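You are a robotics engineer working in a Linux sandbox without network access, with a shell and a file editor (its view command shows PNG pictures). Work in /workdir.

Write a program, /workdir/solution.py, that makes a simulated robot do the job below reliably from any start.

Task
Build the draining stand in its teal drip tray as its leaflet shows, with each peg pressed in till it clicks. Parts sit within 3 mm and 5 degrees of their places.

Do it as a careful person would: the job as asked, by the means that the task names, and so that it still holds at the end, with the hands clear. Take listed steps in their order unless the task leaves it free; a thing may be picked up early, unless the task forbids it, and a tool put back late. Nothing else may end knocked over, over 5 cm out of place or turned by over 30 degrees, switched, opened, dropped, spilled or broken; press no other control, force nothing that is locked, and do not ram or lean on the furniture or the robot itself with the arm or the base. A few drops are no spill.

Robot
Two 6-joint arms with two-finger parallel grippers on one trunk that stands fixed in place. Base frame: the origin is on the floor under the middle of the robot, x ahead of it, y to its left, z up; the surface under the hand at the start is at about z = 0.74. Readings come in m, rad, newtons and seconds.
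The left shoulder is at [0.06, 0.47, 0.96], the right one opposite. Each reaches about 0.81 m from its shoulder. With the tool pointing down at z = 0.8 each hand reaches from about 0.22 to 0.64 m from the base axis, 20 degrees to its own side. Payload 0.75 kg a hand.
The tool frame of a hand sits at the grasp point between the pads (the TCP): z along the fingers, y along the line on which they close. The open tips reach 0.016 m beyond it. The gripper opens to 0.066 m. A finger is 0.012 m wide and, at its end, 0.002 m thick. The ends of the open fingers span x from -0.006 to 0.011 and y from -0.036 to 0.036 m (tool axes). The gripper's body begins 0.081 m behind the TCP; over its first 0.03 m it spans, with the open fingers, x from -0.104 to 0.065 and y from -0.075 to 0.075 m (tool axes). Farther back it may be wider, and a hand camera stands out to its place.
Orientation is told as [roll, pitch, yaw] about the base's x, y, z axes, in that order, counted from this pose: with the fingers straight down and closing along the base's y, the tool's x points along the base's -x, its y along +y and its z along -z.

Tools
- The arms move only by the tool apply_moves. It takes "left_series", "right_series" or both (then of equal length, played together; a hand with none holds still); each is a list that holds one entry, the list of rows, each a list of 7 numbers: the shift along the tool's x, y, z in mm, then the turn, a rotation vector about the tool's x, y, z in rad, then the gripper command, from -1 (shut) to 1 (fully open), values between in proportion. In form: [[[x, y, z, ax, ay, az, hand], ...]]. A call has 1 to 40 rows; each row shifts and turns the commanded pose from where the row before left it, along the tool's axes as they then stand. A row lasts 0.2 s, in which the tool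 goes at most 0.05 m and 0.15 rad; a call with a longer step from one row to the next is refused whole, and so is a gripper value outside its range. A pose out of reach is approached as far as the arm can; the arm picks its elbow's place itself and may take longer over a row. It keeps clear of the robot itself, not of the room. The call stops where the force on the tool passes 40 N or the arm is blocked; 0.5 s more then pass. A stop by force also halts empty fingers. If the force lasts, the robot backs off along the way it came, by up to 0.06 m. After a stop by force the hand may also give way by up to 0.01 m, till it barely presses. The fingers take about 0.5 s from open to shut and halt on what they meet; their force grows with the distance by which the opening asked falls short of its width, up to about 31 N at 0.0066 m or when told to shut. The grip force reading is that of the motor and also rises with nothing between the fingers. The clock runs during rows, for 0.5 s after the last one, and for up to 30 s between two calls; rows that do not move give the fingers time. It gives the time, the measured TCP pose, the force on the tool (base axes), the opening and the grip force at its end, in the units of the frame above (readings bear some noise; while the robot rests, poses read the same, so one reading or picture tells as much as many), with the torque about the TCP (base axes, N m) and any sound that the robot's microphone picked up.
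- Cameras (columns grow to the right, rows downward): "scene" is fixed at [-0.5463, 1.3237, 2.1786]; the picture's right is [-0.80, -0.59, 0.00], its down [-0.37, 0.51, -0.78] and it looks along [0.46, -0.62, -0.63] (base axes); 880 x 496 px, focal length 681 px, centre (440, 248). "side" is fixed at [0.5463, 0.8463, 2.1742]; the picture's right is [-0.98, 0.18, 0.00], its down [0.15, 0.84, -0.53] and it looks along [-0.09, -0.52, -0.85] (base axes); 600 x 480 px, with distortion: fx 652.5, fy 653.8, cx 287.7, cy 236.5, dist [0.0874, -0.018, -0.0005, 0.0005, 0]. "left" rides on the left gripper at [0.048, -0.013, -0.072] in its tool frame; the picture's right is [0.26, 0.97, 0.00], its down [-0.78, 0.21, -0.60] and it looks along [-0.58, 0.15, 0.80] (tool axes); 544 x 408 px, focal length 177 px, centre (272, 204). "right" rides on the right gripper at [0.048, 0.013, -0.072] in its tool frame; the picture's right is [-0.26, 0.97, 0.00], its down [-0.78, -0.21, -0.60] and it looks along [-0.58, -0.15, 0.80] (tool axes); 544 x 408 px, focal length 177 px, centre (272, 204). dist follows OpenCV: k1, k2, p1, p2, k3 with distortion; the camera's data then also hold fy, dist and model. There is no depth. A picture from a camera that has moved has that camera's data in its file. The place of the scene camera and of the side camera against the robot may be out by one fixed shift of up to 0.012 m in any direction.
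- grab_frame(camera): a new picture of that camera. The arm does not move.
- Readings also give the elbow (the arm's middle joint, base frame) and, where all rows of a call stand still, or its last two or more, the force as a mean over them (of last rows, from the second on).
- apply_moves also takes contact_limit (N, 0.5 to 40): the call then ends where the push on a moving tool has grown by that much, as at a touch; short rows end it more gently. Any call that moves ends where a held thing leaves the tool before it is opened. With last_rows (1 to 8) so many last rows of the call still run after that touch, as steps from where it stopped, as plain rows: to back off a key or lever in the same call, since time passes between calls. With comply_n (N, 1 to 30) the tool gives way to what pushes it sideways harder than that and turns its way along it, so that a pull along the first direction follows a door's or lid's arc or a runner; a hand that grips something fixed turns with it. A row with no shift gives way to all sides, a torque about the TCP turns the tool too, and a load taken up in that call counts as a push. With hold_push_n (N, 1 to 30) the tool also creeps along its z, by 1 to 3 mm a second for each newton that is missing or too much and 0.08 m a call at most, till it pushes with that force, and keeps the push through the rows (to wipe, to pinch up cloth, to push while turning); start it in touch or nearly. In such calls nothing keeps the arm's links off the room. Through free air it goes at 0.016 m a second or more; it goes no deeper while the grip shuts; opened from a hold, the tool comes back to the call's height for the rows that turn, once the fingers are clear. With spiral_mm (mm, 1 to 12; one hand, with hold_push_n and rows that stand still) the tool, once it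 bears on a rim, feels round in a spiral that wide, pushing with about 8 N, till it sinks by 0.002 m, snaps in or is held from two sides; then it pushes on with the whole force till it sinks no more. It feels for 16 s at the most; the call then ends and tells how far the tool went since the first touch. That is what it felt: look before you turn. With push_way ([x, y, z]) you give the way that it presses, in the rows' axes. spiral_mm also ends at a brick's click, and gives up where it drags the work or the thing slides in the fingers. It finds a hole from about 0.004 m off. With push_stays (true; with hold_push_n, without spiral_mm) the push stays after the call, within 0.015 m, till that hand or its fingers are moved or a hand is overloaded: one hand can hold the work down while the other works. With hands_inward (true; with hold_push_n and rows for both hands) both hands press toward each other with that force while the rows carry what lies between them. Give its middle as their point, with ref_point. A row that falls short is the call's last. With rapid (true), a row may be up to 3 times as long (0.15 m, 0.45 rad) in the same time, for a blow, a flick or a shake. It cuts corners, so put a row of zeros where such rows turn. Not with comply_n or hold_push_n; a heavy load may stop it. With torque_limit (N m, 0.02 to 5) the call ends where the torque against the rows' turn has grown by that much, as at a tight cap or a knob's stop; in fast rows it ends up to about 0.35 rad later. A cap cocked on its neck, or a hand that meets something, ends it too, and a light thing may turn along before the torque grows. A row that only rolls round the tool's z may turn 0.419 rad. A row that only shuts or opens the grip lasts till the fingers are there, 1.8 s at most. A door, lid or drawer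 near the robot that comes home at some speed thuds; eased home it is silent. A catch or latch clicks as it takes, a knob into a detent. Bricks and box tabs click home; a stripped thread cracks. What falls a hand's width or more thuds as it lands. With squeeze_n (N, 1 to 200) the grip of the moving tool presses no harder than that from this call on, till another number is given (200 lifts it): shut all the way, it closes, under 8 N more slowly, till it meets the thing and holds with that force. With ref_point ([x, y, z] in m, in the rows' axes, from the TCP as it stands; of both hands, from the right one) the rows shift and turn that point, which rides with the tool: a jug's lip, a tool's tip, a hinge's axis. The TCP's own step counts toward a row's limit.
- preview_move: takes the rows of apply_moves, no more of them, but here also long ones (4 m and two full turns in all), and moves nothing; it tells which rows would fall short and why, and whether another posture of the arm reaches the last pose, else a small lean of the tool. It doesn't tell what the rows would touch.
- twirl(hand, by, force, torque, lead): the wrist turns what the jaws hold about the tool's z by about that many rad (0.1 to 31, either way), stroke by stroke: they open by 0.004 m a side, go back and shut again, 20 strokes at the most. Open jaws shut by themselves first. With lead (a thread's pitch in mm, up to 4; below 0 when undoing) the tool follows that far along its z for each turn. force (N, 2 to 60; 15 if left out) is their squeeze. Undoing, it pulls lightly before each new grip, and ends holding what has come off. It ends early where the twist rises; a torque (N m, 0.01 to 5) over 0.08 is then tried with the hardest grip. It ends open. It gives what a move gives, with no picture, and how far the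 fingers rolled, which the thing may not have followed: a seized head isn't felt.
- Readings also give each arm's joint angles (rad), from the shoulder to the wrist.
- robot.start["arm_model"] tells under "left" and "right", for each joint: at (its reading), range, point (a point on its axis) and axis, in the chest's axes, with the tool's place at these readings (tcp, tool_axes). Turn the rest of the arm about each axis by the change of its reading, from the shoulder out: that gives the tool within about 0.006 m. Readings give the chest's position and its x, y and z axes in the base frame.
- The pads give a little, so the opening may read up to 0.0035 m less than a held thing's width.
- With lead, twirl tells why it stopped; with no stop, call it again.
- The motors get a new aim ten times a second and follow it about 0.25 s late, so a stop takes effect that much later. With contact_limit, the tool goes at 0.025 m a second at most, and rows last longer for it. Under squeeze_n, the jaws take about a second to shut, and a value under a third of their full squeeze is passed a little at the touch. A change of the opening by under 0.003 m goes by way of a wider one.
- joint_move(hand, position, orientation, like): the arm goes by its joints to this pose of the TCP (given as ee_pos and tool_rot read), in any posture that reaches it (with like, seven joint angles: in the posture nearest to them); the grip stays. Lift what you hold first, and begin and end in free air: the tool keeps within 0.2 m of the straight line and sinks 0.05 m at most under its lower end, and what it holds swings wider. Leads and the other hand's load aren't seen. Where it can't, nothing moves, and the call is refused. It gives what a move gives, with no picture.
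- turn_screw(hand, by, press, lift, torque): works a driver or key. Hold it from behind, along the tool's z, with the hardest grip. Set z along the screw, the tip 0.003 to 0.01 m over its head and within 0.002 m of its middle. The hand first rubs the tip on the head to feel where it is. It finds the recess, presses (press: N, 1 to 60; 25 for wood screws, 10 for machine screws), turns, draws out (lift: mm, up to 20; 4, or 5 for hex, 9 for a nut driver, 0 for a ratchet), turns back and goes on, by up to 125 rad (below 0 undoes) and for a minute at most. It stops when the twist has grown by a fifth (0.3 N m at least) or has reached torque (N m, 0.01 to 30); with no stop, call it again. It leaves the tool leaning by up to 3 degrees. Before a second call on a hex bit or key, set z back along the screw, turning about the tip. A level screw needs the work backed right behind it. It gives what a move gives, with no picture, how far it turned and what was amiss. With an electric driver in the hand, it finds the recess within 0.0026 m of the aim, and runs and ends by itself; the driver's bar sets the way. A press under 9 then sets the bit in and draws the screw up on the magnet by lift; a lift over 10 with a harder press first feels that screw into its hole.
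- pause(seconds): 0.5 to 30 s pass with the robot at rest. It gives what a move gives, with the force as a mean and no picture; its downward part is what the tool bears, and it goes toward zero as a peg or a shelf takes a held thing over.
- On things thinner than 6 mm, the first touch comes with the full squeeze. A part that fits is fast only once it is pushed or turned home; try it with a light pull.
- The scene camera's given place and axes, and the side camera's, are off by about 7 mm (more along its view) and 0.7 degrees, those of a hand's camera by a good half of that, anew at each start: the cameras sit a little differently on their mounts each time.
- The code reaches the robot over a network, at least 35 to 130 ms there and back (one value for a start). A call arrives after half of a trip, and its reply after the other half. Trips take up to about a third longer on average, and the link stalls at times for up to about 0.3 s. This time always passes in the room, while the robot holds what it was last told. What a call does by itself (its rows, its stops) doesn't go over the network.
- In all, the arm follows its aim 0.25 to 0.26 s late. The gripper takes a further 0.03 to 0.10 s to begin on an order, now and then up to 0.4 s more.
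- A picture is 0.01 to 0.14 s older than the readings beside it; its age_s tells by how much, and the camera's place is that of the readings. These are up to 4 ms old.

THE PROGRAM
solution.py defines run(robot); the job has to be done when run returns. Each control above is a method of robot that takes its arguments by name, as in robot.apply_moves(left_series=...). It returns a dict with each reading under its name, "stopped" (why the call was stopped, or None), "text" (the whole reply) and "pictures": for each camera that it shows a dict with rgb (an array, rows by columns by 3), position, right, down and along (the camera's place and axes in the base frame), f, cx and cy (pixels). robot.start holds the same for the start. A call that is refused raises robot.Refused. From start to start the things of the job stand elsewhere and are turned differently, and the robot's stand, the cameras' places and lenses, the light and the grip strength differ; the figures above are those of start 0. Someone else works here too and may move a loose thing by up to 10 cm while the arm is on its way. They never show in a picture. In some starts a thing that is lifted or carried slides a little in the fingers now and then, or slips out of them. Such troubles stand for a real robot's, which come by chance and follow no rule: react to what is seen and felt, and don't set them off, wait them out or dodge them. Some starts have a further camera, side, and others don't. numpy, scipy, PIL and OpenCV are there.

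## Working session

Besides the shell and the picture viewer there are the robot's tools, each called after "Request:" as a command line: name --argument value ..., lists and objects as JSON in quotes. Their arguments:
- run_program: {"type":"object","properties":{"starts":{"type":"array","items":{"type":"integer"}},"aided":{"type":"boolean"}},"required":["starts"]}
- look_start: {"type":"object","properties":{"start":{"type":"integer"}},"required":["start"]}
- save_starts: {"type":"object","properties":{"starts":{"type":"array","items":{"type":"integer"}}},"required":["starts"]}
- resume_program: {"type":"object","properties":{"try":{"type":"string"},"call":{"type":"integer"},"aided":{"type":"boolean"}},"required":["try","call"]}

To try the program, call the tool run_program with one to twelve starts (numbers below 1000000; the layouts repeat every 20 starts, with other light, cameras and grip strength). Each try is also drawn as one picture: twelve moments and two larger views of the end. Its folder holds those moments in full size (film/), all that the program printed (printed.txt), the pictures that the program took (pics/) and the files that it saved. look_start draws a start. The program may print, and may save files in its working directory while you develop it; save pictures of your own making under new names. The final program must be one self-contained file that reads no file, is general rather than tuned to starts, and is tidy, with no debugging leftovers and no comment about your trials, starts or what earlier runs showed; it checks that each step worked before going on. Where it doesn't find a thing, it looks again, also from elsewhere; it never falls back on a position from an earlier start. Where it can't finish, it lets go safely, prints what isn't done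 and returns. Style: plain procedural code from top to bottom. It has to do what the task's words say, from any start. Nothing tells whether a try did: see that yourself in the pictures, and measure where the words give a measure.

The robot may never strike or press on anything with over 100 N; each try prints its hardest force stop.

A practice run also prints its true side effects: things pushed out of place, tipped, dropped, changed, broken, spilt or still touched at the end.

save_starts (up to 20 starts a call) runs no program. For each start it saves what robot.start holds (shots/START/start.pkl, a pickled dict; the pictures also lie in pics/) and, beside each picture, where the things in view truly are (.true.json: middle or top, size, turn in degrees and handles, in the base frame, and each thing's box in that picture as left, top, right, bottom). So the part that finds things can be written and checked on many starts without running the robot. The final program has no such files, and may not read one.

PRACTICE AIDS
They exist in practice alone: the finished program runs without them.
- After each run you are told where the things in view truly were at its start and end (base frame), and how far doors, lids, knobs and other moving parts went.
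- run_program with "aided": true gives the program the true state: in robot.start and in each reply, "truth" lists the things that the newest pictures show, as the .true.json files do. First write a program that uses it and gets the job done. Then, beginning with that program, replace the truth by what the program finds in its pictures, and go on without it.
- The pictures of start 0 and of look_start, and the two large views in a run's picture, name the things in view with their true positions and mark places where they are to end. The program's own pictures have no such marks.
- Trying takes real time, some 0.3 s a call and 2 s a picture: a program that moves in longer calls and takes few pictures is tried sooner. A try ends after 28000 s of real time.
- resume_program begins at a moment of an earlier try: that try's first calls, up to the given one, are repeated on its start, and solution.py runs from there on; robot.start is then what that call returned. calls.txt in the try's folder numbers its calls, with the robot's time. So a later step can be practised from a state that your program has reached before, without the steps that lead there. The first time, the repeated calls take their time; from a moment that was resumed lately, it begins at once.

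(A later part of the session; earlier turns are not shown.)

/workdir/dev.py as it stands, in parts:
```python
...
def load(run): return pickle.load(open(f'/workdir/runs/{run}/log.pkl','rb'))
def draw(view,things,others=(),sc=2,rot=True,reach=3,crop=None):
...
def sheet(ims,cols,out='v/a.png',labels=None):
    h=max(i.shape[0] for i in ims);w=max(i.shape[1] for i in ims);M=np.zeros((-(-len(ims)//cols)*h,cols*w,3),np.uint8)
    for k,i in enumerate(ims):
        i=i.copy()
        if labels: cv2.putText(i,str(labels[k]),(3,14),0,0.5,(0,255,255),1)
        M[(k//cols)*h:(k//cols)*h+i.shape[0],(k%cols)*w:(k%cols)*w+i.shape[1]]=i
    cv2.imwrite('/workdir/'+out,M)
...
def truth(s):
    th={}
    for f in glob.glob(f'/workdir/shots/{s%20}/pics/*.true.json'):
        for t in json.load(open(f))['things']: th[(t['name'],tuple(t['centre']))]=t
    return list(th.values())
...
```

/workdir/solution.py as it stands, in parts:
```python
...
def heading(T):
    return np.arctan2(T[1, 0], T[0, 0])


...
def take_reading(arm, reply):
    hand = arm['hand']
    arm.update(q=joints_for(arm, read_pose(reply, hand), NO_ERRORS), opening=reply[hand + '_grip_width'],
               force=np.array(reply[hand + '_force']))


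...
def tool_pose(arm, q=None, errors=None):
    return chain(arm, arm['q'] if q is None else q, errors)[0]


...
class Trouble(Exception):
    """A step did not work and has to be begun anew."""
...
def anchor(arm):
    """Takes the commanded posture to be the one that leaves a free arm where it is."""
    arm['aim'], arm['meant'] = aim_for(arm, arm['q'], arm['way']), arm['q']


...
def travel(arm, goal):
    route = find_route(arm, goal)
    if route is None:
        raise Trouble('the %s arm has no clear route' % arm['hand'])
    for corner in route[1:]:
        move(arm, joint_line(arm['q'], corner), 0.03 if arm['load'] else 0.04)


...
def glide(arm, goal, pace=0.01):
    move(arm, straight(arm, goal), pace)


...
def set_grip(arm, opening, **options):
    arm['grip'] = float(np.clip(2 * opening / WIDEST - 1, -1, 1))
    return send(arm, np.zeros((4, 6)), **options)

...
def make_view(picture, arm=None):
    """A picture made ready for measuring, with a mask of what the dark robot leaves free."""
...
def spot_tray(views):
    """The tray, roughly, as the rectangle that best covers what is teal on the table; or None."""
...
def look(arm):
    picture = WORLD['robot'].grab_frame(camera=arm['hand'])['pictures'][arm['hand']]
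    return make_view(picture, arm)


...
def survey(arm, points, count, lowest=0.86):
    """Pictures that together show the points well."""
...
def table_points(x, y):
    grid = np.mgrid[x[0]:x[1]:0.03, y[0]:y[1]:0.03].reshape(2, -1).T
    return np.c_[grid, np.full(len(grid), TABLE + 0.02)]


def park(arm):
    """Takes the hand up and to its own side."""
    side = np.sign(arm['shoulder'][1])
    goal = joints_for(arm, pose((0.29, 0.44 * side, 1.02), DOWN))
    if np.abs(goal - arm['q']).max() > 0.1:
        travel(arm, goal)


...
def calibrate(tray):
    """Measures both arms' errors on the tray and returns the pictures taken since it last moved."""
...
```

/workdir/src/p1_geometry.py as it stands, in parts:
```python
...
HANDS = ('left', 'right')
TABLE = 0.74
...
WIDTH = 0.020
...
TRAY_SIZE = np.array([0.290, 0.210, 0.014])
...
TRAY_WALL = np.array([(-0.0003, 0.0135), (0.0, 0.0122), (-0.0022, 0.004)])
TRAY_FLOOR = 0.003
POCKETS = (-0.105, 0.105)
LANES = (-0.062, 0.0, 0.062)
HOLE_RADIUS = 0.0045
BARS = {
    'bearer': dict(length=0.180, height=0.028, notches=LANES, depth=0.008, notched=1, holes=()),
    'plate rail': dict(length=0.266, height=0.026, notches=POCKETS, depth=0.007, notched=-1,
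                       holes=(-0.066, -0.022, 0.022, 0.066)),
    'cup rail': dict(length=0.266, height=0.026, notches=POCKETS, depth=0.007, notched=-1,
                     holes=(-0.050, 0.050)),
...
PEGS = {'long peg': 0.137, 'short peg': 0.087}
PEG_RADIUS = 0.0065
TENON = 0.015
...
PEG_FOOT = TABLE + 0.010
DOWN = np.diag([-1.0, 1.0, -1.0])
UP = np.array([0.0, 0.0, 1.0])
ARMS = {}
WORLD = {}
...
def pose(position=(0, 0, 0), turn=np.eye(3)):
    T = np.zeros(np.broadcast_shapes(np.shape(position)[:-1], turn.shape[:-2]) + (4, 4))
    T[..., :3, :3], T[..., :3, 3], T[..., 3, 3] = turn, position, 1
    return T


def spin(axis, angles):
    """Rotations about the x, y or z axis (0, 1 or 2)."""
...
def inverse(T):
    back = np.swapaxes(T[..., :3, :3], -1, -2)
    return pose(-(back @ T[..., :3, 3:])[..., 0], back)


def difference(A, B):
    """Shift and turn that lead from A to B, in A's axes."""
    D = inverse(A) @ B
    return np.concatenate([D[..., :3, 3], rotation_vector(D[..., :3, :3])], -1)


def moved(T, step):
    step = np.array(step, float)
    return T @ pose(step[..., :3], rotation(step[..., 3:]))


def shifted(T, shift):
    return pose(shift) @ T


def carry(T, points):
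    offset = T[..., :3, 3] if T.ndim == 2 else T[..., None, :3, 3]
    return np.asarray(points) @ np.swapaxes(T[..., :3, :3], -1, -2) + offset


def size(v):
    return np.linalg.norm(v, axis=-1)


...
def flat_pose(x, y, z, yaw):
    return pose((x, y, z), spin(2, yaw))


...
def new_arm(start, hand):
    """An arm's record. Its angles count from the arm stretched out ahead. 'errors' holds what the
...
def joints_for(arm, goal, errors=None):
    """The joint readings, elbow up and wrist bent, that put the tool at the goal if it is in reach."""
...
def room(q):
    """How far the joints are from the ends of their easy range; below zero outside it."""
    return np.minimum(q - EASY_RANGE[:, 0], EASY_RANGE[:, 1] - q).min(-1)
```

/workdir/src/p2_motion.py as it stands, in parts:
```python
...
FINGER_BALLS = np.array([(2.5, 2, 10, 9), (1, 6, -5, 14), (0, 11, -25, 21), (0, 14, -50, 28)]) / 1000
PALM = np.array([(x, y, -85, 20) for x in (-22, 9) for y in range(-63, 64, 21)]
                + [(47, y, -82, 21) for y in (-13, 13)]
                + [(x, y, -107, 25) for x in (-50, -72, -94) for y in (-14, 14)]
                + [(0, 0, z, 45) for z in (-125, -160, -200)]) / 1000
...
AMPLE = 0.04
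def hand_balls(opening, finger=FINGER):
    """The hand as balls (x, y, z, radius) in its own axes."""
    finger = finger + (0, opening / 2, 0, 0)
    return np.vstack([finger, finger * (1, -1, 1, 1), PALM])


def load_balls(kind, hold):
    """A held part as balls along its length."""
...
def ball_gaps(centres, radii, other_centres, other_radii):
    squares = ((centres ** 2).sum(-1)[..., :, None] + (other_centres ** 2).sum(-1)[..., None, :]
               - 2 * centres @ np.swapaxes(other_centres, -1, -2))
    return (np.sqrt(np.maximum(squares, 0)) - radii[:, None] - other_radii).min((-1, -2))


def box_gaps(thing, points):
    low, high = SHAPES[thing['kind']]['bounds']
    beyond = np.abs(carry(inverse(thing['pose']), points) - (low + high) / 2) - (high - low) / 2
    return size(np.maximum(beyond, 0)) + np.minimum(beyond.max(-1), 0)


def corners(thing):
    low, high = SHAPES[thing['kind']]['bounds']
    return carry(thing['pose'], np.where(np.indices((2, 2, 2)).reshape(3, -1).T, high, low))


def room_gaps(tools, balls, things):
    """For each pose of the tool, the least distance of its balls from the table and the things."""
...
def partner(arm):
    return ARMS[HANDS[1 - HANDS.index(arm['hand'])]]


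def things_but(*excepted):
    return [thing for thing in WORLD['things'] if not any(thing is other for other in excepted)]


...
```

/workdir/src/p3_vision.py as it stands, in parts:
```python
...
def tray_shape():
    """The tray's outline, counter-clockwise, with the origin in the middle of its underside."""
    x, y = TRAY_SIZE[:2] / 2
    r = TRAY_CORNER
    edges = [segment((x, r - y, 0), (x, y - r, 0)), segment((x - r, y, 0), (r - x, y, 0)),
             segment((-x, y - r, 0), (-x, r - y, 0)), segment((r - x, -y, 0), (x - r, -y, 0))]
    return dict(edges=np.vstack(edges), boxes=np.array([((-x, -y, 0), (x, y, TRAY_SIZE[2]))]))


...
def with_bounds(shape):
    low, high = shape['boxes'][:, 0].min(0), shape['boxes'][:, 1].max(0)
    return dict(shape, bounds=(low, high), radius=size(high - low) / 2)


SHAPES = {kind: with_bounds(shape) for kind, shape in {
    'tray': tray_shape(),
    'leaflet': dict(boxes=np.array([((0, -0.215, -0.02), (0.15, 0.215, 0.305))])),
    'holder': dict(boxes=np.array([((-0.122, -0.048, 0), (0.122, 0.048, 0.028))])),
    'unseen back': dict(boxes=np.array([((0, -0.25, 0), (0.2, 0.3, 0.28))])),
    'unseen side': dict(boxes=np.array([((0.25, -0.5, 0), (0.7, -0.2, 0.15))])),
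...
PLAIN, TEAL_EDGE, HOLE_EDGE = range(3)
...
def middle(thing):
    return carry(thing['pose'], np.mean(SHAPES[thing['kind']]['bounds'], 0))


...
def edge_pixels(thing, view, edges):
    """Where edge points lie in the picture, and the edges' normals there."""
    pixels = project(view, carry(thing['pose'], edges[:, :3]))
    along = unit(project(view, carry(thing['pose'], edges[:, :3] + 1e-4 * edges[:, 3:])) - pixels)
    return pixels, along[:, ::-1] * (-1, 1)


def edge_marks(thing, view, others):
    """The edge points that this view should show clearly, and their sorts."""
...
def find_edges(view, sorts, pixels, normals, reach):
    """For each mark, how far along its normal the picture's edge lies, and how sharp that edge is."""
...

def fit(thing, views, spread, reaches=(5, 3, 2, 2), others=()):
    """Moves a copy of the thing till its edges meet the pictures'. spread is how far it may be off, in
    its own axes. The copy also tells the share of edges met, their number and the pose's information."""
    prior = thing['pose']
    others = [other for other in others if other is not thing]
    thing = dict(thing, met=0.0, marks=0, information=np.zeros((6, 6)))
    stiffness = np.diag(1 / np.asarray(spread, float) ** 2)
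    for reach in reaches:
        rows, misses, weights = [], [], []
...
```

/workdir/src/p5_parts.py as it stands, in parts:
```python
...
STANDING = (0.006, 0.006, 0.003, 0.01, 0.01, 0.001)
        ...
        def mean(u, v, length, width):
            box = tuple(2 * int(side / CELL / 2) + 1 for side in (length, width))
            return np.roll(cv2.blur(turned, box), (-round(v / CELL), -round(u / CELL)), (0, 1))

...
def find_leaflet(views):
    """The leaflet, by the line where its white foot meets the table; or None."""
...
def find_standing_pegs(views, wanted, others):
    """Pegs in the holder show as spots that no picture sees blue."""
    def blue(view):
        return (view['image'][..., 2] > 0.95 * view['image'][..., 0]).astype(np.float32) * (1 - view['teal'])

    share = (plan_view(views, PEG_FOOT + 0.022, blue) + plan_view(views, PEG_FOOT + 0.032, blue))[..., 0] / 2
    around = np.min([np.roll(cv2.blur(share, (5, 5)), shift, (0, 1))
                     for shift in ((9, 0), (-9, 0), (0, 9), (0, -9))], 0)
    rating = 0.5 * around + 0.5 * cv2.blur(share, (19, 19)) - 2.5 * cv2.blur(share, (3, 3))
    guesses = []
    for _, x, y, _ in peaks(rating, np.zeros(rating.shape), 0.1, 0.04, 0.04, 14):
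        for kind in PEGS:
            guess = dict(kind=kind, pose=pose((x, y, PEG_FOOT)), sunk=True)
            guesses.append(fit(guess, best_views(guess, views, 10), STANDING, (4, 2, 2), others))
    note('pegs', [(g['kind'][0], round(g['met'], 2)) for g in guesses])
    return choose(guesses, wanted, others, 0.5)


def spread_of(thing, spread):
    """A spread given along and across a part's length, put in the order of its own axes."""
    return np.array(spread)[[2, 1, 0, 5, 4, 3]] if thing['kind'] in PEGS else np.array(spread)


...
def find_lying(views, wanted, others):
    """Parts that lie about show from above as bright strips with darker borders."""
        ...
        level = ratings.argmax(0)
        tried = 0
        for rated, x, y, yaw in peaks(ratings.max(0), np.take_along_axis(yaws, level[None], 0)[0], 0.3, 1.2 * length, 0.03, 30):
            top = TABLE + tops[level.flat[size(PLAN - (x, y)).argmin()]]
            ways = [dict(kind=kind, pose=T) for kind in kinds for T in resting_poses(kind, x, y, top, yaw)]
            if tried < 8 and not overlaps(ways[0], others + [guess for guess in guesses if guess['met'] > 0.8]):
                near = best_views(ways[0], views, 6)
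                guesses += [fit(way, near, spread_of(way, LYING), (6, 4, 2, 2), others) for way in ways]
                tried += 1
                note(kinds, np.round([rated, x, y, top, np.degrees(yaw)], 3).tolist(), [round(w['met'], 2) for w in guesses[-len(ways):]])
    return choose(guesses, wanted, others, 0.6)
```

View /workdir/v/a.png

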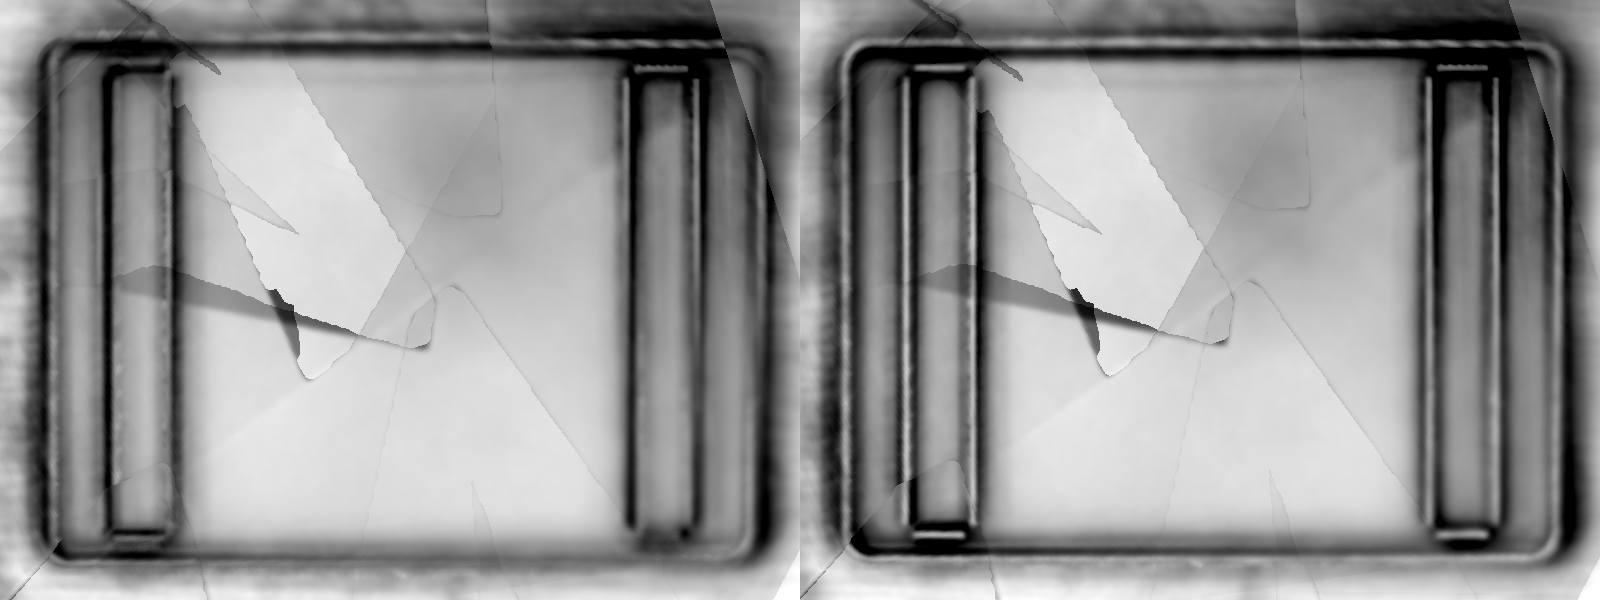

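```bash
cd /workdir; python3 - <<'EOF'
import re
p='src/p3_vision.py';s=open(p).read()
s=s.replace('''    return dict(edges=np.vstack(edges), boxes=np.array([((-x, -y, 0), (x, y, TRAY_SIZE[2]))]))
''','''    boxes = [((-x, -y, 0), (x, y, TRAY_FLOOR))]
    for side in (-1, 1):
        boxes += [((side * x, -y, 0), (side * (x - 0.005), y, TRAY_SIZE[2])),
                  ((-x, side * y, 0), (x, side * (y - 0.005), TRAY_SIZE[2]))]
        boxes += [((pocket + side * 0.011, -0.09, 0), (pocket + side * 0.014, 0.09, FENCE_TOP)) for pocket in POCKETS]
    boxes = np.sort(np.array(boxes), axis=1)
    return dict(edges=np.vstack(edges), boxes=boxes, solids=boxes)
''')
s=s.replace('''    return dict(shape, bounds=(low, high), radius=size(high - low) / 2)
''','''    return {'solids': [(low, high)], **shape, 'bounds': (low, high), 'radius': size(high - low) / 2}
''')
a=s.index('def fit(thing')
s=s[:a]+'''def spread_about(frame, spread):
    """A spread of shifts and turns about a frame in a thing, as a matrix in the thing's own axes."""
    matrix = np.kron(np.eye(2), frame[:3, :3])
    matrix[:3, 3:] = np.cross(frame[:3, 3], frame[:3, :3].T).T
    return matrix * spread


def measure_edges(thing, view, others, reach, frame):
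    """For each mark: how a step of the frame moves it across its edge, how far off it is, and its weight."""
    edges, sorts = edge_marks(thing, view, others)
    if len(edges) == 0:
        return np.zeros((0, 8))
    pixels, normals = edge_pixels(thing, view, edges)
    found, sharp = find_edges(view, sorts, pixels, normals, reach)
    points, relative = carry(inverse(frame) @ thing['pose'], edges[:, :3]), inverse(view['pose']) @ frame
    local = carry(relative, points)
    pull = np.c_[normals, -(normals * local[:, :2]).sum(1) / local[:, 2]] * view['f'] / local[:, 2:] @ relative[:3, :3]
    weights = np.clip((sharp - np.where(sorts == TEAL_EDGE, 0.02, 0.006)) / 0.025, 0, 1)
    return np.c_[pull, np.cross(points, pull), found, weights]


def fit(thing, views, spread, reaches=(5, 3, 2, 2), others=(), riders=()):
    """Moves a copy of the thing, and of the riders with it, till the edges meet the pictures'. spread is how far
    it may be off. The copy also tells the share of edges met, their number and the pose's information."""
    prior, group = thing['pose'], [thing, *riders]
    others = [other for other in others if not any(other is member for member in group)]
    spread = np.diag(spread) if np.ndim(spread) == 1 else spread
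    stiffness = np.linalg.inv(spread @ spread.T)
    thing = dict(thing, met=0.0, marks=0, information=np.zeros((6, 6)))
    for reach in reaches:
        copies = [dict(member, pose=thing['pose'] @ inverse(prior) @ member['pose']) for member in group]
        marks = [measure_edges(copy, view, others + copies[:i] + copies[i + 1:], reach, thing['pose'])
                 for view in views for i, copy in enumerate(copies)]
        marks = np.vstack([np.zeros((0, 8)), *marks])
        if len(marks) == 0:
            return dict(thing, met=0.0, marks=0)
        rows, misses, weights = marks[:, :6], marks[:, 6], marks[:, 7]
        scale = 4.0 * min(1.0, 40 * np.sqrt(len(views)) / max(weights.sum(), 1.0))
        drift, step = difference(prior, thing['pose']), np.zeros(6)
        for width in np.geomspace(reach, max(0.5, reach / 6), 5):
            trust = scale * weights / (1 + ((misses - rows @ step) / width) ** 2) ** 2
            information = rows.T @ (rows * trust[:, None])
            step = np.linalg.solve(information + stiffness, rows.T @ (trust * misses) - stiffness @ drift)
        left = misses - rows @ step
        thing.update(pose=moved(thing['pose'], step), information=information, marks=len(left),
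                     met=float(np.mean((np.abs(left) < 0.9) * np.minimum(2 * weights, 1))))
    return thing
'''
open(p,'w').write(s)
p='src/p1_geometry.py';s=open(p).read()
s=s.replace("TRAY_FLOOR = 0.003\n","TRAY_FLOOR = 0.003\nFENCE_TOP = 0.012\n")
open(p,'w').write(s)
p='src/p2_motion.py';s=open(p).read()
s=s.replace('''    low, high = SHAPES[thing['kind']]['bounds']
    beyond = np.abs(carry(inverse(thing['pose']), points) - (low + high) / 2) - (high - low) / 2
    return size(np.maximum(beyond, 0)) + np.minimum(beyond.max(-1), 0)
''','''    points, gaps = carry(inverse(thing['pose']), points), np.inf
    for low, high in SHAPES[thing['kind']]['solids']:
        beyond = np.abs(points - (low + high) / 2) - (high - low) / 2
        gaps = np.minimum(gaps, size(np.maximum(beyond, 0)) + np.minimum(beyond.max(-1), 0))
    return gaps
''')
open(p,'w').write(s)
EOF
cat > src/p7_grips.py <<'EOF'


# ---------------------------------------------------------------- choosing grips

PAD = np.array([0.0025, 0, 0.008])
SPARE = 0.012
RISE = 0.05
GRIP = np.dtype([('pose', float, (4, 4)), ('width', float), ('cost', float)])


def tip_reach(lean):
    """How far the fingertips reach below the middle of the pads when the hand leans."""
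    return 0.008 * np.cos(lean) + 0.0065 * abs(np.sin(lean))


def bar_grips(length, height, notches, holes, **_):
    offsets = np.arange(-0.08, 0.081, 0.02) if holes else (-0.081, -0.031, 0.031, 0.081)
    for face in range(4):
        half, width = (WIDTH / 2, height) if face % 2 else (height / 2, WIDTH)
        tips = 0.020 if holes and face % 2 == 0 else 0.016
        for offset in offsets:
            for lean in np.radians(np.arange(-40, 41, 10)):
                at_pads = pose((offset, 0, half - tips + tip_reach(lean)), spin(1, lean) @ DOWN)
                yield pose(turn=spin(0, face * np.pi / 2)) @ at_pads, width, (offset / 0.09) ** 2 + (lean / 0.9) ** 2


def peg_grips(length):
    for depth in np.arange(0.012, length - TENON - 0.008, 0.012):
        for lean in np.radians([0, 10, 20, 30, 45, 60, 90, -10, -20, -30, -45, -60, -90]):
            aside = np.sign(lean) * (tip_reach(np.pi / 2 - abs(lean)) - 0.0045) * (abs(lean) > 0.7)
            at_pads = pose((aside, 0, length - depth), spin(1, lean) @ DOWN)
            yield at_pads, 2 * PEG_RADIUS, ((depth - 0.030) / 0.04) ** 2 + (lean / 0.8) ** 2


def all_grips(kind):
    """The ways to hold a part: the tool's pose in the part's axes, the width gripped and a cost."""
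    grips = np.array(list(bar_grips(**BARS[kind]) if kind in BARS else peg_grips(PEGS[kind])), GRIP)
    grips['pose'] = grips['pose'] @ pose(-PAD)
    gaps = box_gaps(dict(kind=kind, pose=np.eye(4)), carry(grips['pose'], PALM[:, :3])) - PALM[:, 3]
    return grips[gaps.min(1) > 0.006]


GRIPS = {kind: all_grips(kind) for kind in (*BARS, *PEGS)}


def like_turns(kind, count=24):
    """The turns that leave a part looking the same."""
    return pose(turn=spin(2, np.linspace(0, 2 * np.pi, count if kind in PEGS else 2, endpoint=False)))


def rate_rest(arm, thing, grips, others):
    """For each grip on a thing at rest, the cost and the tool's pose, in the best of the like turns."""
    tools = thing['pose'] @ like_turns(thing['kind'])[:, None] @ grips['pose']
    q = joints_for(arm, tools)
    ease = np.minimum(room(q), room(joints_for(arm, shifted(tools, RISE * UP))) + 0.03)
    gaps = np.zeros(ease.shape)
    for width in set(grips['width']):
        test = (ease > 0.02) & (grips['width'] == width) & (tools[..., 2, 2] < -0.4)
        if test.any():
            gaps[test] = np.min([room_gaps(shifted(tools[test], rise * UP), hand_balls(width + SPARE), others)
                                 for rise in (0, RISE / 3, RISE)], 0)
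    costs = grips['cost'] + np.exp(-np.abs(ease) / 0.1) + 0.1 * q[..., 3] ** 2 + 2 * np.exp(-np.abs(gaps) / 0.003)
    costs[gaps < 0.0005] = np.inf
    best = costs.argmin(0), np.arange(len(grips))
    return costs[best], tools[best]


def meeting_poses(kind):
    """Poses of a part in the free air between the two shoulders."""
    chance = np.random.default_rng(0)
    middles = chance.uniform((0.30, -0.08, 0.92), (0.44, 0.08, 1.0), (4000, 3))
    turns = Rotation.from_quat(chance.normal(size=(4000, 4))).as_matrix()
    poses = pose(middles, turns) @ pose(-np.mean(SHAPES[kind]['bounds'], 0))
    poses = poses[np.abs(turns[:, 2, 0]) < (0.4 if kind in BARS else 1)][:1200]
    return poses[room_gaps(poses, load_balls(kind, np.eye(4)), WORLD['things']) >= AMPLE]


def rate_handover(giver, kind, given, taken):
    """For each pair of grips, the cost of a handover, the part's pose for it and the taker's grip on it."""
    meetings = meeting_poses(kind)
    taken = (like_turns(kind, 4)[:, None] @ taken['pose']).reshape(-1, 4, 4), len(taken)
    eases = []
    for arm, grips in ((giver, given['pose']), (partner(giver), taken[0])):
        tools = meetings @ grips[:, None]
        q = joints_for(arm, tools)
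        ease = np.minimum(np.minimum(room(q), 0.35), 0.5 * (-0.3 - tools[..., 2, 2])) - 0.04 * q[..., 3] ** 2
        eases.append(ease.astype(np.float32))
    balls = hand_balls(0.034, FINGER_BALLS)
    centres = carry(taken[0], balls[:, :3])
    costs, where = [], []
    for grip, ease in zip(given['pose'], eases[0]):
        both = np.minimum(ease, eases[1])
        gaps = ball_gaps(centres, balls[:, 3], carry(grip, balls[:, :3]), balls[:, 3])
        cost = 1 + np.exp(-np.abs(both.max(1)) / 0.1) + 2 * np.exp(-np.abs(gaps) / 0.015)
        costs.append(np.where((both.max(1) > 0.05) & (gaps > 0.008), cost, np.inf))
        where.append(both.argmax(1))
    costs, where = np.array(costs), np.array(where)
    best = costs.reshape(len(given), -1, taken[1]).argmin(1) * taken[1] + np.arange(taken[1])
    return np.take_along_axis(costs, best, 1), meetings[np.take_along_axis(where, best, 1)], taken[0][best]


def cheapest(costs, count):
    order = np.argsort(costs)[:count]
    return order[np.isfinite(costs[order])]


def rate_onward(arm, part, grips, target, handovers):
    """For each grip, the least cost of bringing the part to the target, and the handover to begin with, if any."""
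    costs = rate_rest(arm, dict(part, pose=target), grips, things_but(part))[0]
    firsts = [None] * len(grips)
    if handovers and len(grips):
        next_grips = GRIPS[part['kind']]
        onward = rate_onward(partner(arm), part, next_grips, target, handovers - 1)[0]
        best = cheapest(onward, 40)
        if len(best):
            ways, meetings, taken = rate_handover(arm, part['kind'], grips, next_grips[best])
            ways += onward[best]
            for i, j in enumerate(ways.argmin(1)):
                if ways[i, j] < costs[i]:
                    costs[i], firsts[i] = ways[i, j], (meetings[i, j], taken[i, j], next_grips['width'][best[j]])
    return costs, firsts


def plan_pick(parts, targets):
    """The cheapest pick, as cost, part, target's number, arm, the tool's pose and the width gripped; or None."""
    for handovers in range(3):
        plans = []
        for part in parts:
            grips = GRIPS[part['kind']]
            for arm in ARMS.values():
                costs, tools = rate_rest(arm, part, grips, things_but(part))
                best = cheapest(costs, 40)
                for number, target in targets.items() if len(best) else ():
                    total = costs[best] + rate_onward(arm, part, grips[best], target, handovers)[0]
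                    i = best[total.argmin()]
                    plans.append((total.min(), part, number, arm, tools[i], grips['width'][i]))
        plan = min(plans, key=lambda plan: plan[0], default=(np.inf,))
        if plan[0] < (2.0, np.inf, np.inf)[handovers]:
            return plan
    return None
EOF
cat > t14.py <<'EOF'
from dev import *
import pickle
def world(s):
    st=pickle.load(open(f'shots/{s}/start.pkl','rb'))
    for h in HANDS: ARMS[h]=new_arm(st,h)
    th=[]
    for t in truth(s):
        k=[k for k in SHAPES if k in t['name']]
        if not k: continue
        k=k[0];c=np.array(t['centre']);y=np.radians(t.get('turn',t.get('yaw',0)))
        if any(o['kind']==k and size(middle(o)-c)<0.005 for o in th): continue
        if k=='tray': T=flat_pose(c[0],c[1],TABLE,y)
        elif k in PEGS: T=pose((c[0],c[1],PEG_FOOT))
        elif k in BARS: T=flat_pose(*c,y)@pose(turn=spin(0,np.pi/2*(t['tilt']>45)))@pose((0,0,0.003*(0<t['tilt']<45)))
        else: continue
        th.append(dict(kind=k,pose=T))
    tray=[t for t in th if t['kind']=='tray'][0]
    if tray['pose'][:3,1]@(tray['pose'][:3,3]-ARMS['right']['shoulder'])<0: tray['pose']=tray['pose']@pose(turn=spin(2,np.pi))
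    th.append(dict(kind='leaflet',pose=flat_pose(max(0.62,corners(tray)[:,0].max()+0.03),0,TABLE,0)@pose(turn=spin(1,0.46))))
    WORLD.update(things=th,tray=tray,chance=np.random.default_rng(0))
    return tray
SL=[('bearer',flat_pose(p,0,0.017,np.pi/2)) for p in POCKETS]+[(k,flat_pose(0,l,0.029,0)) for k,l in zip(('plate rail','plate rail','cup rail'),LANES)]
SL+=[('long peg',pose((x,LANES[2],0.027))) for x in BARS['cup rail']['holes']]+[('short peg',pose((x,l,0.027))) for l in LANES[1::-1] for x in BARS['plate rail']['holes']]
if __name__=='__main__':
  print({k:len(g) for k,g in GRIPS.items()})
  for s in map(int,sys.argv[1:]):
    tray=world(s);done=set();out=[];t0=time.time()
    while len(done)<len(SL):
        kind=SL[min(set(range(15))-done)][0]
        tg={i:tray['pose']@T for i,(k,T) in enumerate(SL) if k==kind and i not in done}
        parts=[t for t in WORLD['things'] if t['kind']==kind and 'seat' not in t]
        if kind in PEGS: tg=dict([min(tg.items())]);parts=sorted(parts,key=lambda t:t['pose'][0,3])[:2]
        pl=plan_pick(parts,tg)
        if pl is None: out.append(kind+' NONE');part=parts[0];n=min(tg)
        else:
            c,part,n,arm,tool,w=pl
            G=np.array([(inverse(part['pose'])@tool,w,0)],GRIP)
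            cc,f=rate_onward(arm,part,G,tg[n],2 if c>6 else 1)
            g=G['pose'][0];ln=np.degrees(np.arccos(-g[2,2]))
            out.append('%s%d:%s%s %.1f(%d,%d)'%(kind[0],n,arm['hand'][0].upper(),'>' if f[0] else '',c,ln,g[0,3]*1000 if kind in BARS else (PEGS[kind]-g[2,3])*1000))
        part.update(pose=tg[n],seat=1);done.add(n)
    print(s,'%.0fs'%(time.time()-t0),' '.join(out),flush=True)
EOF
python3 -c "
from dev import *
print(truth(0)[0])"; (python3 t14.py 0 1 2 3 4 > o1.txt 2>&1 & python3 t14.py 8 9 10 12 16 > o2.txt 2>&1; wait); cat o1.txt o2.txt
```

```text
{'name': 'drip tray', 'centre': [0.436, -0.051, 0.747], 'size': [0.29, 0.21, 0.014], 'yaw': -86.0, 'tilt': 0, 'foot_top_z': [0.74, 0.754], 'box': [91, 57, 305, 211]}
{'bearer': 140, 'plate rail': 304, 'cup rail': 304, 'long peg': 92, 'short peg': 65}
0 24s b0:L 0.9(0,-28) b1:L> 3.1(19,36) p2:L 0.4(10,23) p3:L 1.0(19,25) c4:L 1.5(19,45) l5:R 0.8(19,29) l6:R 0.2(10,27) s7:R 0.4(10,16) s8:R 0.2(10,15) s9:R 0.2(0,16) s10:R 0.2(10,16) s11:R 0.2(10,16) s12:R 0.1(0,16) s13:R 0.1(0,16) s14:R 0.0(0,16)
1 25s b0:L 0.9(0,33) b1:R 2.2(29,-37) p2:L 0.1(0,2) p3:L> 2.4(90,43) c4:L 0.4(10,23) l5:R 1.0(29,27) l6:R 0.2(10,27) s7:R 0.5(19,15) s8:R 0.3(10,15) s9:R 0.2(0,16) s10:R 0.2(10,15) s11:R 0.2(10,16) s12:R 0.1(0,16) s13:R 0.1(0,16) s14:R 0.1(0,16)
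2 24s b0:L 0.9(0,-28) b1:R 1.0(10,29) p2:L 0.3(10,-23) p3:L 0.7(19,25) c4:L 1.5(29,26) l5:R 2.1(45,16) l6:R 0.6(19,29) s7:R 1.0(29,15) s8:R 0.6(19,15) s9:R 0.4(10,16) s10:R 0.2(10,16) s11:R 0.5(19,15) s12:R 0.2(10,16) s13:R 0.1(0,16) s14:R 0.1(0,16)
3 23s b0:L 1.2(10,-34) b1:L> 3.1(10,-84) p3:L 2.2(19,-65) p2:L> 2.4(19,45) c4:L 0.9(19,25) l5:R 0.2(10,28) l6:R 0.5(19,27) s7:R 0.1(0,16) s8:R 0.1(0,16) s9:R 0.2(0,16) s10:R 0.2(10,16) s11:R 0.1(0,16) s12:R 0.1(0,16) s13:R 0.1(0,16) s14:R 0.1(0,16)
4 22s b1:R 0.9(0,28) b0:L 1.5(19,-36) p2:L 1.2(29,26) p3:L> 2.4(10,-63) c4:L> 2.5(10,43) l5:R 1.0(29,27) l6:R 0.5(19,15) s7:R 0.5(19,15) s8:R 0.2(10,15) s9:R 0.2(0,16) s10:R 0.2(10,15) s11:R 0.2(10,16) s12:R 0.1(0,16) s13:R 0.1(0,16) s14:R 0.1(0,16)
{'bearer': 140, 'plate rail': 304, 'cup rail': 304, 'long peg': 92, 'short peg': 65}
8 23s b0:L 1.0(10,34) b1:L> 3.2(19,-36) p3:L> 2.5(19,-65) p2:L> 2.6(10,63) c4:L 0.4(10,23) l5:R 0.2(10,15) l6:R 0.6(19,29) s7:R 0.1(0,16) s8:R 0.1(0,16) s9:R 0.2(10,15) s10:R 0.7(19,15) s11:R 0.1(0,16) s12:R 0.1(0,16) s13:R 0.1(0,16) s14:R 0.1(0,28)
9 20s b0:L 1.0(10,29) b1:L> 3.3(90,-34) p3:L 2.0(10,63) p2:L> 3.0(10,-63) c4:L 0.4(10,23) l5:R 0.5(19,27) l6:R 1.0(29,27) s7:R 0.1(0,16) s8:R 0.2(0,16) s9:R 0.3(10,15) s10:R 0.7(19,15) s11:R 0.1(0,16) s12:R 0.1(0,16) s13:R 0.1(0,16) s14:R 0.2(10,15)
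10 25s b0:L 1.1(10,-34) b1:L> 2.9(90,29) p2:L 0.8(19,25) p3:L> 2.7(10,-63) c4:L> 2.3(19,45) l5:R 0.7(19,29) l6:R 0.2(10,27) s7:R 0.3(10,16) s8:R 0.2(0,16) s9:R 0.2(0,16) s10:R 0.2(10,16) s11:R 0.2(0,16) s12:R 0.1(0,16) s13:R 0.1(0,16) s14:R 0.0(0,16)
12 20s b0:L 1.2(10,-34) b1:R 2.4(29,37) p2:L 1.1(19,-25) p3:L 3.6(10,-83) c4:L 3.9(10,23) l5:R 2.2(45,16) l6:R 1.5(29,30) s7:R 1.1(29,15) s8:R 0.9(19,29) s9:R 0.5(19,17) s10:R 0.5(19,17) s11:R 0.5(19,15) s12:R 0.2(10,16) s13:R 0.2(10,16) s14:R 0.1(0,16)
16 24s b0:L 0.9(0,33) b1:L> 3.9(10,84) p2:L 1.0(10,-38) p3:L 1.1(19,20) c4:L 1.1(29,6) l5:R 0.9(19,29) l6:R 0.5(19,27) s7:R 0.2(10,15) s8:R 0.2(10,15) s9:R 0.2(0,16) s10:R 0.2(10,16) s11:R 0.1(0,16) s12:R 0.1(0,16) s13:R 0.1(0,16) s14:R 0.1(0,16)
```

```bash
cd /workdir; cat > src/p8_handling.py <<'EOF'


# ---------------------------------------------------------------- watching parts

IN_HAND = (0.004, 0.0015, 0.004, 0.02, 0.1, 0.02)
ON_TABLE = (0.006, 0.006, 0.002, 0.004, 0.004, 0.03)


def placed():
    return [thing for thing in WORLD['things'] if 'seat' in thing]


def set_tray(T):
    WORLD['tray']['pose'] = flat_pose(*T[:2, 3], TABLE, heading(T))
    for part in placed():
        part['pose'] = WORLD['tray']['pose'] @ part['seat']


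def see_stand(view):
    """The tray's pose as this picture shows it together with the bars in it."""
    bars = [part for part in placed() if part['kind'] in BARS]
    found = fit(WORLD['tray'], [view], ON_TABLE, (6, 4, 2, 2), WORLD['things'], bars)
    note('stand', round(found['met'], 2), found['marks'], difference(WORLD['tray']['pose'], found['pose']) * 1000)
    if found['met'] < 0.45 or found['marks'] < 25:
        raise Trouble('the tray is not where it was')
    set_tray(found['pose'])
    return found['pose']


def see_part(part, view):
    """Measures anew where a part rests."""
    spread = STANDING if part.get('sunk') else spread_about(pose(inverse(part['pose'])[:3] @ np.r_[middle(part), 1]),
                                                            spread_of(part, (0.005, 0.005, 0.003, 0.02, 0.02, 0.02)))
    found = fit(part, [view], spread, (6, 4, 2, 2), WORLD['things'])
    note('part', round(found['met'], 2), found['marks'], difference(part['pose'], found['pose']) * 1000)
    if found['met'] < 0.5 or found['marks'] < 12:
        raise Trouble('the %s is not where it was' % part['kind'])
    part['pose'] = found['pose']


def see_load(arm, view):
    """Measures how the held part sits in the fingers."""
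    load = arm['load']
    spread = spread_about(inverse(arm['hold']) @ pose(PAD), IN_HAND)
    found = fit(load, [view], spread, (6, 4, 2, 2), WORLD['things'])
    hold = inverse(tool_pose(arm)) @ found['pose']
    note('load', round(found['met'], 2), found['marks'], difference(arm['hold'], hold) * 1000, 'opening', arm['opening'] * 1000)
    if found['met'] < 0.4:
        raise Trouble('the %s is not seen in the hand' % load['kind'])
    arm['hold'], load['pose'] = hold, found['pose']


# ---------------------------------------------------------------- picking and handing over

def close_on(arm, part, width):
    set_grip(arm, 0)
    note('closed', arm['opening'] * 1000, 'of', width * 1000)
    if not width - 0.006 < arm['opening'] < width + 0.003:
        set_grip(arm, width + SPARE)
        raise Trouble('the fingers missed the ' + part['kind'])
    arm.update(load=part, hold=inverse(tool_pose(arm)) @ part['pose'], width=width)


def let_go(arm):
    arm['load'] = None
    set_grip(arm, arm['width'] + 0.008)


def close_in(arm, part, grip, way, distances):
    """Brings the open fingers round a part in stages, looking at it before each."""
    for distance in distances:
        see_part(part, look(arm))
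        goal = shifted(part['pose'] @ grip, distance * way)
        glide(arm, goal)
        note('miss', difference(goal, tool_pose(arm)) * 1000)


def pick(arm, part, tool, width):
    grip = inverse(part['pose']) @ tool
    park(partner(arm))
    set_grip(arm, width + SPARE)
    travel(arm, joints_for(arm, shifted(tool, RISE * UP)))
    close_in(arm, part, grip, UP, (0.026, 0))
    see_part(part, look(arm))
    close_on(arm, part, width)
    part.pop('sunk', None)
    glide(arm, shifted(tool_pose(arm), RISE * UP))
    see_load(arm, look(arm))


def hand_over(giver, meeting, grip, width):
    taker, part = partner(giver), giver['load']
    set_grip(taker, width + SPARE)
    travel(giver, joints_for(giver, meeting @ inverse(giver['hold'])))
    see_load(giver, look(giver))
    back = -(part['pose'] @ grip)[:3, 2]
    travel(taker, joints_for(taker, shifted(part['pose'] @ grip, RISE * back)))
    close_in(taker, part, grip, back, (0.026, 0))
    see_part(part, look(taker))
    giver['hold'] = inverse(tool_pose(giver)) @ part['pose']
    close_on(taker, part, width)
    let_go(giver)
    glide(giver, moved(tool_pose(giver), (0, 0, -RISE, 0, 0, 0)))
    park(giver)
    see_load(taker, look(taker))


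def bring(arm, target):
    """Carries the held part to a place over the target, by way of the other hand if need be."""
    part = arm['load']
    for handovers in (1, 2, 1, 0):
        grip = np.array([(inverse(arm['hold']), arm['width'], 0)], GRIP)
        costs, firsts = rate_onward(arm, part, grip, target, handovers)
        if np.isfinite(costs[0]) and firsts[0]:
            hand_over(arm, *firsts[0])
            arm = partner(arm)
        elif np.isfinite(costs[0]):
            tool = rate_rest(arm, dict(part, pose=target), grip, things_but(part))[1][0]
            travel(arm, joints_for(arm, shifted(tool, RISE * UP)))
            return arm
    raise Trouble('the %s cannot be brought to its place' % part['kind'])
EOF
cat > src/p9_job.py <<'EOF'


# ---------------------------------------------------------------- the job

RAIL_MIDDLE = TRAY_FLOOR + 0.026
SLOTS = ([('bearer', flat_pose(x, 0, TRAY_FLOOR + 0.014, np.pi / 2)) for x in POCKETS]
         + [(kind, pose((0, y, RAIL_MIDDLE))) for kind, y in zip(('plate rail', 'plate rail', 'cup rail'), LANES)]
         + [(peg, pose((x, LANES[lane], RAIL_MIDDLE + 0.013 - TENON)))
            for peg, rail, lane in (('long peg', 'cup rail', 2), ('short peg', 'plate rail', 1), ('short peg', 'plate rail', 0))
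            for x in BARS[rail]['holes'][::-1]])


def get_ready(robot):
    WORLD.update(robot=robot, chance=np.random.default_rng(1), things=[])
    ARMS.update({hand: new_arm(robot.start, hand) for hand in HANDS})
    tray = spot_tray([make_view(picture) for picture in robot.start['pictures'].values()])
    far = corners(tray)[:, 0].max()
    WORLD.update(tray=tray, things=[tray, dict(kind='unseen back', pose=pose((far + 0.04, 0, TABLE), spin(1, 0.3))),
                                    dict(kind='unseen side', pose=pose((0, 0, TABLE)))])
    views = calibrate(tray)
    if tray['pose'][:3, 1] @ (tray['pose'][:3, 3] - ARMS['right']['shoulder']) < 0:
        tray['pose'] = tray['pose'] @ pose(turn=spin(2, np.pi))
    views += survey(ARMS['right'], table_points((0.24, 0.68), (-0.48, -0.05)), 6, 0.9)
    park(ARMS['right'])
    views += survey(ARMS['left'], table_points((0.22, 0.70), (-0.1, 0.58)), 10)
    leaflet = find_leaflet(views)
    pegs = find_standing_pegs(views, [kind for kind, _ in SLOTS if kind in PEGS], [])
    bars = find_lying(views, [kind for kind, _ in SLOTS if kind in BARS], [leaflet])
    feet = np.array([peg['pose'][:2, 3] for peg in pegs])
    along = np.linalg.svd(feet - feet.mean(0))[2][0]
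    holder = dict(kind='holder', pose=flat_pose(*feet.mean(0), TABLE, np.arctan2(along[1], along[0])))
    WORLD['things'] = [tray, leaflet, holder, *bars, *pegs]
EOF
cat > rec.py <<'EOF'


# ---- development only
import pickle, time, traceback, base64
np.set_printoptions(linewidth=220, suppress=True, precision=1)
LOG = []
TAG = [None]
def note(*a):
    print('[%d]' % (len(LOG) - 1), *[np.round(x, 2) if isinstance(x, (float, np.floating)) else x for x in a], flush=True)
def blob():
    return pickle.dumps((ARMS, {k: v for k, v in WORLD.items() if k not in ('robot', 'views')}))
class Rec:
    def __init__(s, robot):
        s.r = robot; LOG.append(('start', {}, robot.start)); s.start = robot.start; s.Refused = robot.Refused
    def __getattr__(s, n):
        f = getattr(s.r, n)
        def g(**k):
            b = blob()
            o = f(**k)
            LOG.append((n, dict(k, tag=TAG[0], blob=b), o))
            if o.get('stopped') or 'sound' in o.get('text', ''): note(n, 'stopped:', o.get('stopped'), '|', [l for l in o['text'].split('\n') if not l.startswith(('left_', 'right_', 'chest', 'time_s'))])
            return o
        return g
def restore(robot):
    arms, world = pickle.loads(base64.b64decode(STATE))
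    ARMS.update(arms); WORLD.update(world, robot=robot)
    for a in ARMS.values():
        take_reading(a, robot.start); anchor(a)
_run = run
def run(robot):
    t0 = time.process_time()
    try: _run(Rec(robot))
    except Exception: print(traceback.format_exc())
    finally:
        LOG.append(('end', dict(blob=blob()), {}))
        pickle.dump(LOG, open('log.pkl', 'wb'))
        print('cpu %.0f calls %d pictures %d' % (time.process_time() - t0, len(LOG), sum(l[0] == 'grab_frame' for l in LOG)))
EOF
cat > build.sh <<'EOF'
#!/bin/bash
# build.sh [experiment file [run call]]: development build with recording; with run+call the state after that call is embedded
cd /workdir; cat src/p*.py $1 rec.py > solution.py
python3 - $2 $3 <<'PY'
import sys,pickle,base64
st=None
if len(sys.argv)>2:
    L=pickle.load(open(f'/workdir/runs/{sys.argv[1]}/log.pkl','rb'));st=base64.b64encode(L[int(sys.argv[2])+1][1]['blob']).decode()
open('/workdir/solution.py','a').write('STATE = %r\n'%st)
PY
python3 -c "import ast;ast.parse(open('solution.py').read())"; wc -l solution.py
EOF
cat > e3.py <<'EOF'


def nearest_like(part, target):
    ways = target @ like_turns(part['kind'], 360)
    return ways[np.argmax(np.einsum('kij,ij->k', ways[:, :3, :3], part['pose'][:3, :3]))]


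def place(arm, number):
    part, seat = arm['load'], SLOTS[number][1]
    for rise in (0.03, 0.018, 0.012, 0.004, -0.002):
        view = look(arm)
        see_load(arm, view)
        target = nearest_like(part, see_stand(view) @ seat)
        note('OFF', difference(target, part['pose']) * 1000, 'F', arm['force'])
        goal = shifted(target, rise * UP) @ inverse(arm['hold'])
        glide(arm, goal)
        note('miss', difference(goal, tool_pose(arm)) * 1000)
    view = look(arm)
    see_load(arm, view)
    target = nearest_like(part, see_stand(view) @ seat)
    note('OFF', difference(target, part['pose']) * 1000, 'F', arm['force'])
    let_go(arm)
    part.update(seat=inverse(WORLD['tray']['pose']) @ target, slot=number)
    glide(arm, shifted(tool_pose(arm), RISE * UP))
    view = look(arm)
    see_stand(view)
    see_part(part, view)


def step():
    free = [n for n in range(len(SLOTS)) if n not in [p['slot'] for p in placed()]]
    kind = SLOTS[free[0]][0]
    targets = {n: WORLD['tray']['pose'] @ SLOTS[n][1] for n in (free if kind in BARS else free[:1]) if SLOTS[n][0] == kind}
    cost, part, number, arm, tool, width = plan_pick([t for t in WORLD['things'] if t['kind'] == kind and 'seat' not in t], targets)
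    note('PLAN', kind, number, arm['hand'], cost)
    pick(arm, part, tool, width)
    arm = bring(arm, targets[number])
    place(arm, number)


def run(robot):
    restore(robot) if STATE else get_ready(robot)
    step()
    step()
EOF
sed -i "s/^    note('pegs'.*//; s/^                note(kinds.*//" src/p5_parts.py; python3 - <<'EOF'
import re
p='/workdir/src/p5_parts.py';s=open(p).read()
s=s.replace("others))\n\n    return choose","others))\n    return choose").replace("tried += 1\n\n","tried += 1\n");open(p,'w').write(s)
EOF
./build.sh e3.py
```

```text
1440 solution.py
```

Request:
run_program --starts '[0]'

```text
start 0: the program ran to its end; ended at 231 s after 98 calls; force stops 0; side effects: drain bearer0 is still touched; picture: runs/011_start0/film.png
truly, at the start (base frame, m): drip tray middle [0.436, -0.051, 0.747], turned -86.0 degrees; cross bearer middle [0.56, 0.228, 0.762], turned -18.0 degrees; cross bearer middle [0.534, 0.152, 0.762], turned 177.0 degrees; plate rail middle [0.46, 0.355, 0.761], turned 0.0 degrees; plate rail middle [0.516, 0.453, 0.753], turned 7.0 degrees; cup rail middle [0.46, 0.305, 0.761], turned 0.0 degrees; short peg middle [0.358, -0.33, 0.793], turned -97.0 degrees; short peg middle [0.352, -0.375, 0.793], turned -97.0 degrees; short peg middle [0.405, -0.335, 0.793], turned -97.0 degrees; short peg middle [0.4, -0.381, 0.793], turned -97.0 degrees; short peg middle [0.453, -0.341, 0.793], turned -97.0 degrees; short peg middle [0.448, -0.386, 0.793], turned -97.0 degrees; short peg middle [0.501, -0.346, 0.793], turned -97.0 degrees; short peg middle [0.495, -0.392, 0.793], turned -97.0 degrees; long peg middle [0.548, -0.352, 0.818], turned -97.0 degrees; long peg middle [0.543, -0.398, 0.818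], turned -97.0 degrees
truly, at the end (base frame, m): drip tray middle [0.436, -0.051, 0.747], turned -86.0 degrees; cross bearer middle [0.43, 0.054, 0.808], turned 5.0 degrees; cross bearer middle [0.534, 0.152, 0.762], turned 177.0 degrees; plate rail middle [0.46, 0.355, 0.761], turned 0.0 degrees; plate rail middle [0.516, 0.453, 0.753], turned 7.0 degrees; cup rail middle [0.46, 0.305, 0.761], turned 0.0 degrees; short peg middle [0.358, -0.33, 0.793], turned -97.0 degrees; short peg middle [0.352, -0.375, 0.793], turned -97.0 degrees; short peg middle [0.405, -0.335, 0.793], turned -97.0 degrees; short peg middle [0.4, -0.381, 0.793], turned -97.0 degrees; short peg middle [0.453, -0.341, 0.793], turned -97.0 degrees; short peg middle [0.448, -0.386, 0.793], turned -97.0 degrees; short peg middle [0.501, -0.346, 0.793], turned -97.0 degrees; short peg middle [0.495, -0.392, 0.793], turned -97.0 degrees; long peg middle [0.548, -0.352, 0.818], turned -97.0 degrees; long peg middle [0.543, -0.398, 0.818], turned -97.0 degrees
[51] calibration 0 [1.3 1.  0.4 1.2 1.7 0.8 1.6 1.  1.3 0.6 0.6 1.4 1.1 0.5 1.3 0.6 1.  1.2 1.2 1.6 0.8 1.  0.9 1.4] [[ -0.1  -0.2   0.4  -0.6   5.4  -4.9  -4.   -3.7  -2.3 -21.   11.7  -5.1  -1.    6.5  -5.9   2.9   2.4]
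 [  0.1   0.2   2.    0.2   0.7  -3.2  -1.8   5.  -14.3  -6.3  57.6  -1.2  -0.8  -7.3  -1.8  -6.3  -4.3]] [438.  -54.7] -86.05
[85] PLAN bearer 0 left 0.95
[88] part 0.83 104 [-0.4 -0.4 -1.1 -8.1  5.4 -4.3]
[89] miss [-2.8  0.1 -4.5  6.8 -2.8 -1.9]
[90] part 0.87 88 [-0.  -0.2  0.  -6.2  0.9  0.1]
[91] miss [ 0.1 -0.9  0.   2.2 -5.7 -1.8]
[92] part 0.8 114 [ 0.1 -0.2 -0.1  6.4 -0.1  6.9]
[93] closed 19.1 of 20.0
[95] load 0.87 126 [-0.2  1.6 -0.   8.1 -1.7  2.3] opening 19.1
[98] load 0.84 124 [ 1.  -0.6 -1.1  7.4 -1.2 -1.4] opening 19.1
[98] stand 0.95 20 [ 0.2 -1.7 -0.3 -0.1  0.1  0.8]
Traceback (most recent call last):
  File "solution.py", line 1434, in run
    try: _run(Rec(robot))
         ~~~~^^^^^^^^^^^^
  File "solution.py", line 1401, in run
    step()
    ~~~~^^
  File "solution.py", line 1396, in step
    place(arm, number)
    ~~~~~^^^^^^^^^^^^^
  File "solution.py", line 1371, in place
    target = nearest_like(part, see_stand(view) @ seat)
                                ~~~~~~~~~^^^^^^
  File "solution.py", line 1230, in see_stand
    raise Trouble('the tray is not where it was')
<run_path>.Trouble: the tray is not where it was

cpu 48 calls 100 pictures 45
```

```bash
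cd /workdir; python3 - <<'EOF'
s=open('dev.py').read()
s+='''
def state_at(L,i):
    arms,world=pickle.loads(L[i][1]['blob']);ARMS.update(arms);WORLD.update(world)
def view_at(L,i):
    state_at(L,i);c=L[i][1]['camera'];return make_view(L[i][2]['pictures'][c],ARMS.get(c))
def shown(L,i,sc=2,crop=None,after=True):
    v=view_at(L,i)
    if after: state_at(L,i+1)
    th=WORLD['things']
    return draw(v,[t for t in th if t['kind'] in ('tray',*BARS,*PEGS)],th,sc,crop=crop)
'''
open('dev.py','w').write(s)
EOF
cat > sh.py <<'EOF'
from dev import *
# sh.py RUN cols scale calls... [:x0,y0,x1,y1]
L=load(sys.argv[1]);crop=None;cs=[]
for a in sys.argv[4:]:
    if a[0]==':': crop=list(map(int,a[1:].split(',')))
    else: cs.append(int(a))
sheet([shown(L,c,float(sys.argv[3]),crop) for c in cs],int(sys.argv[2]),labels=cs)
EOF
python3 sh.py 011_start0 2 1.4 88 92 95 98; sed -n '84,100p' runs/011_start0/calls.txt | cut -c1-150
```

```text
84 180.4 s apply_moves
85 180.5 s grab_frame
86 212.1 s apply_moves
87 217.9 s apply_moves
88 218.0 s grab_frame
89 219.8 s apply_moves
90 219.9 s grab_frame
91 221.9 s apply_moves
92 222.0 s grab_frame
93 223.7 s apply_moves
94 225.8 s apply_moves
95 225.9 s grab_frame
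96 228.9 s apply_moves
97 230.5 s apply_moves
98 230.5 s grab_frame
```

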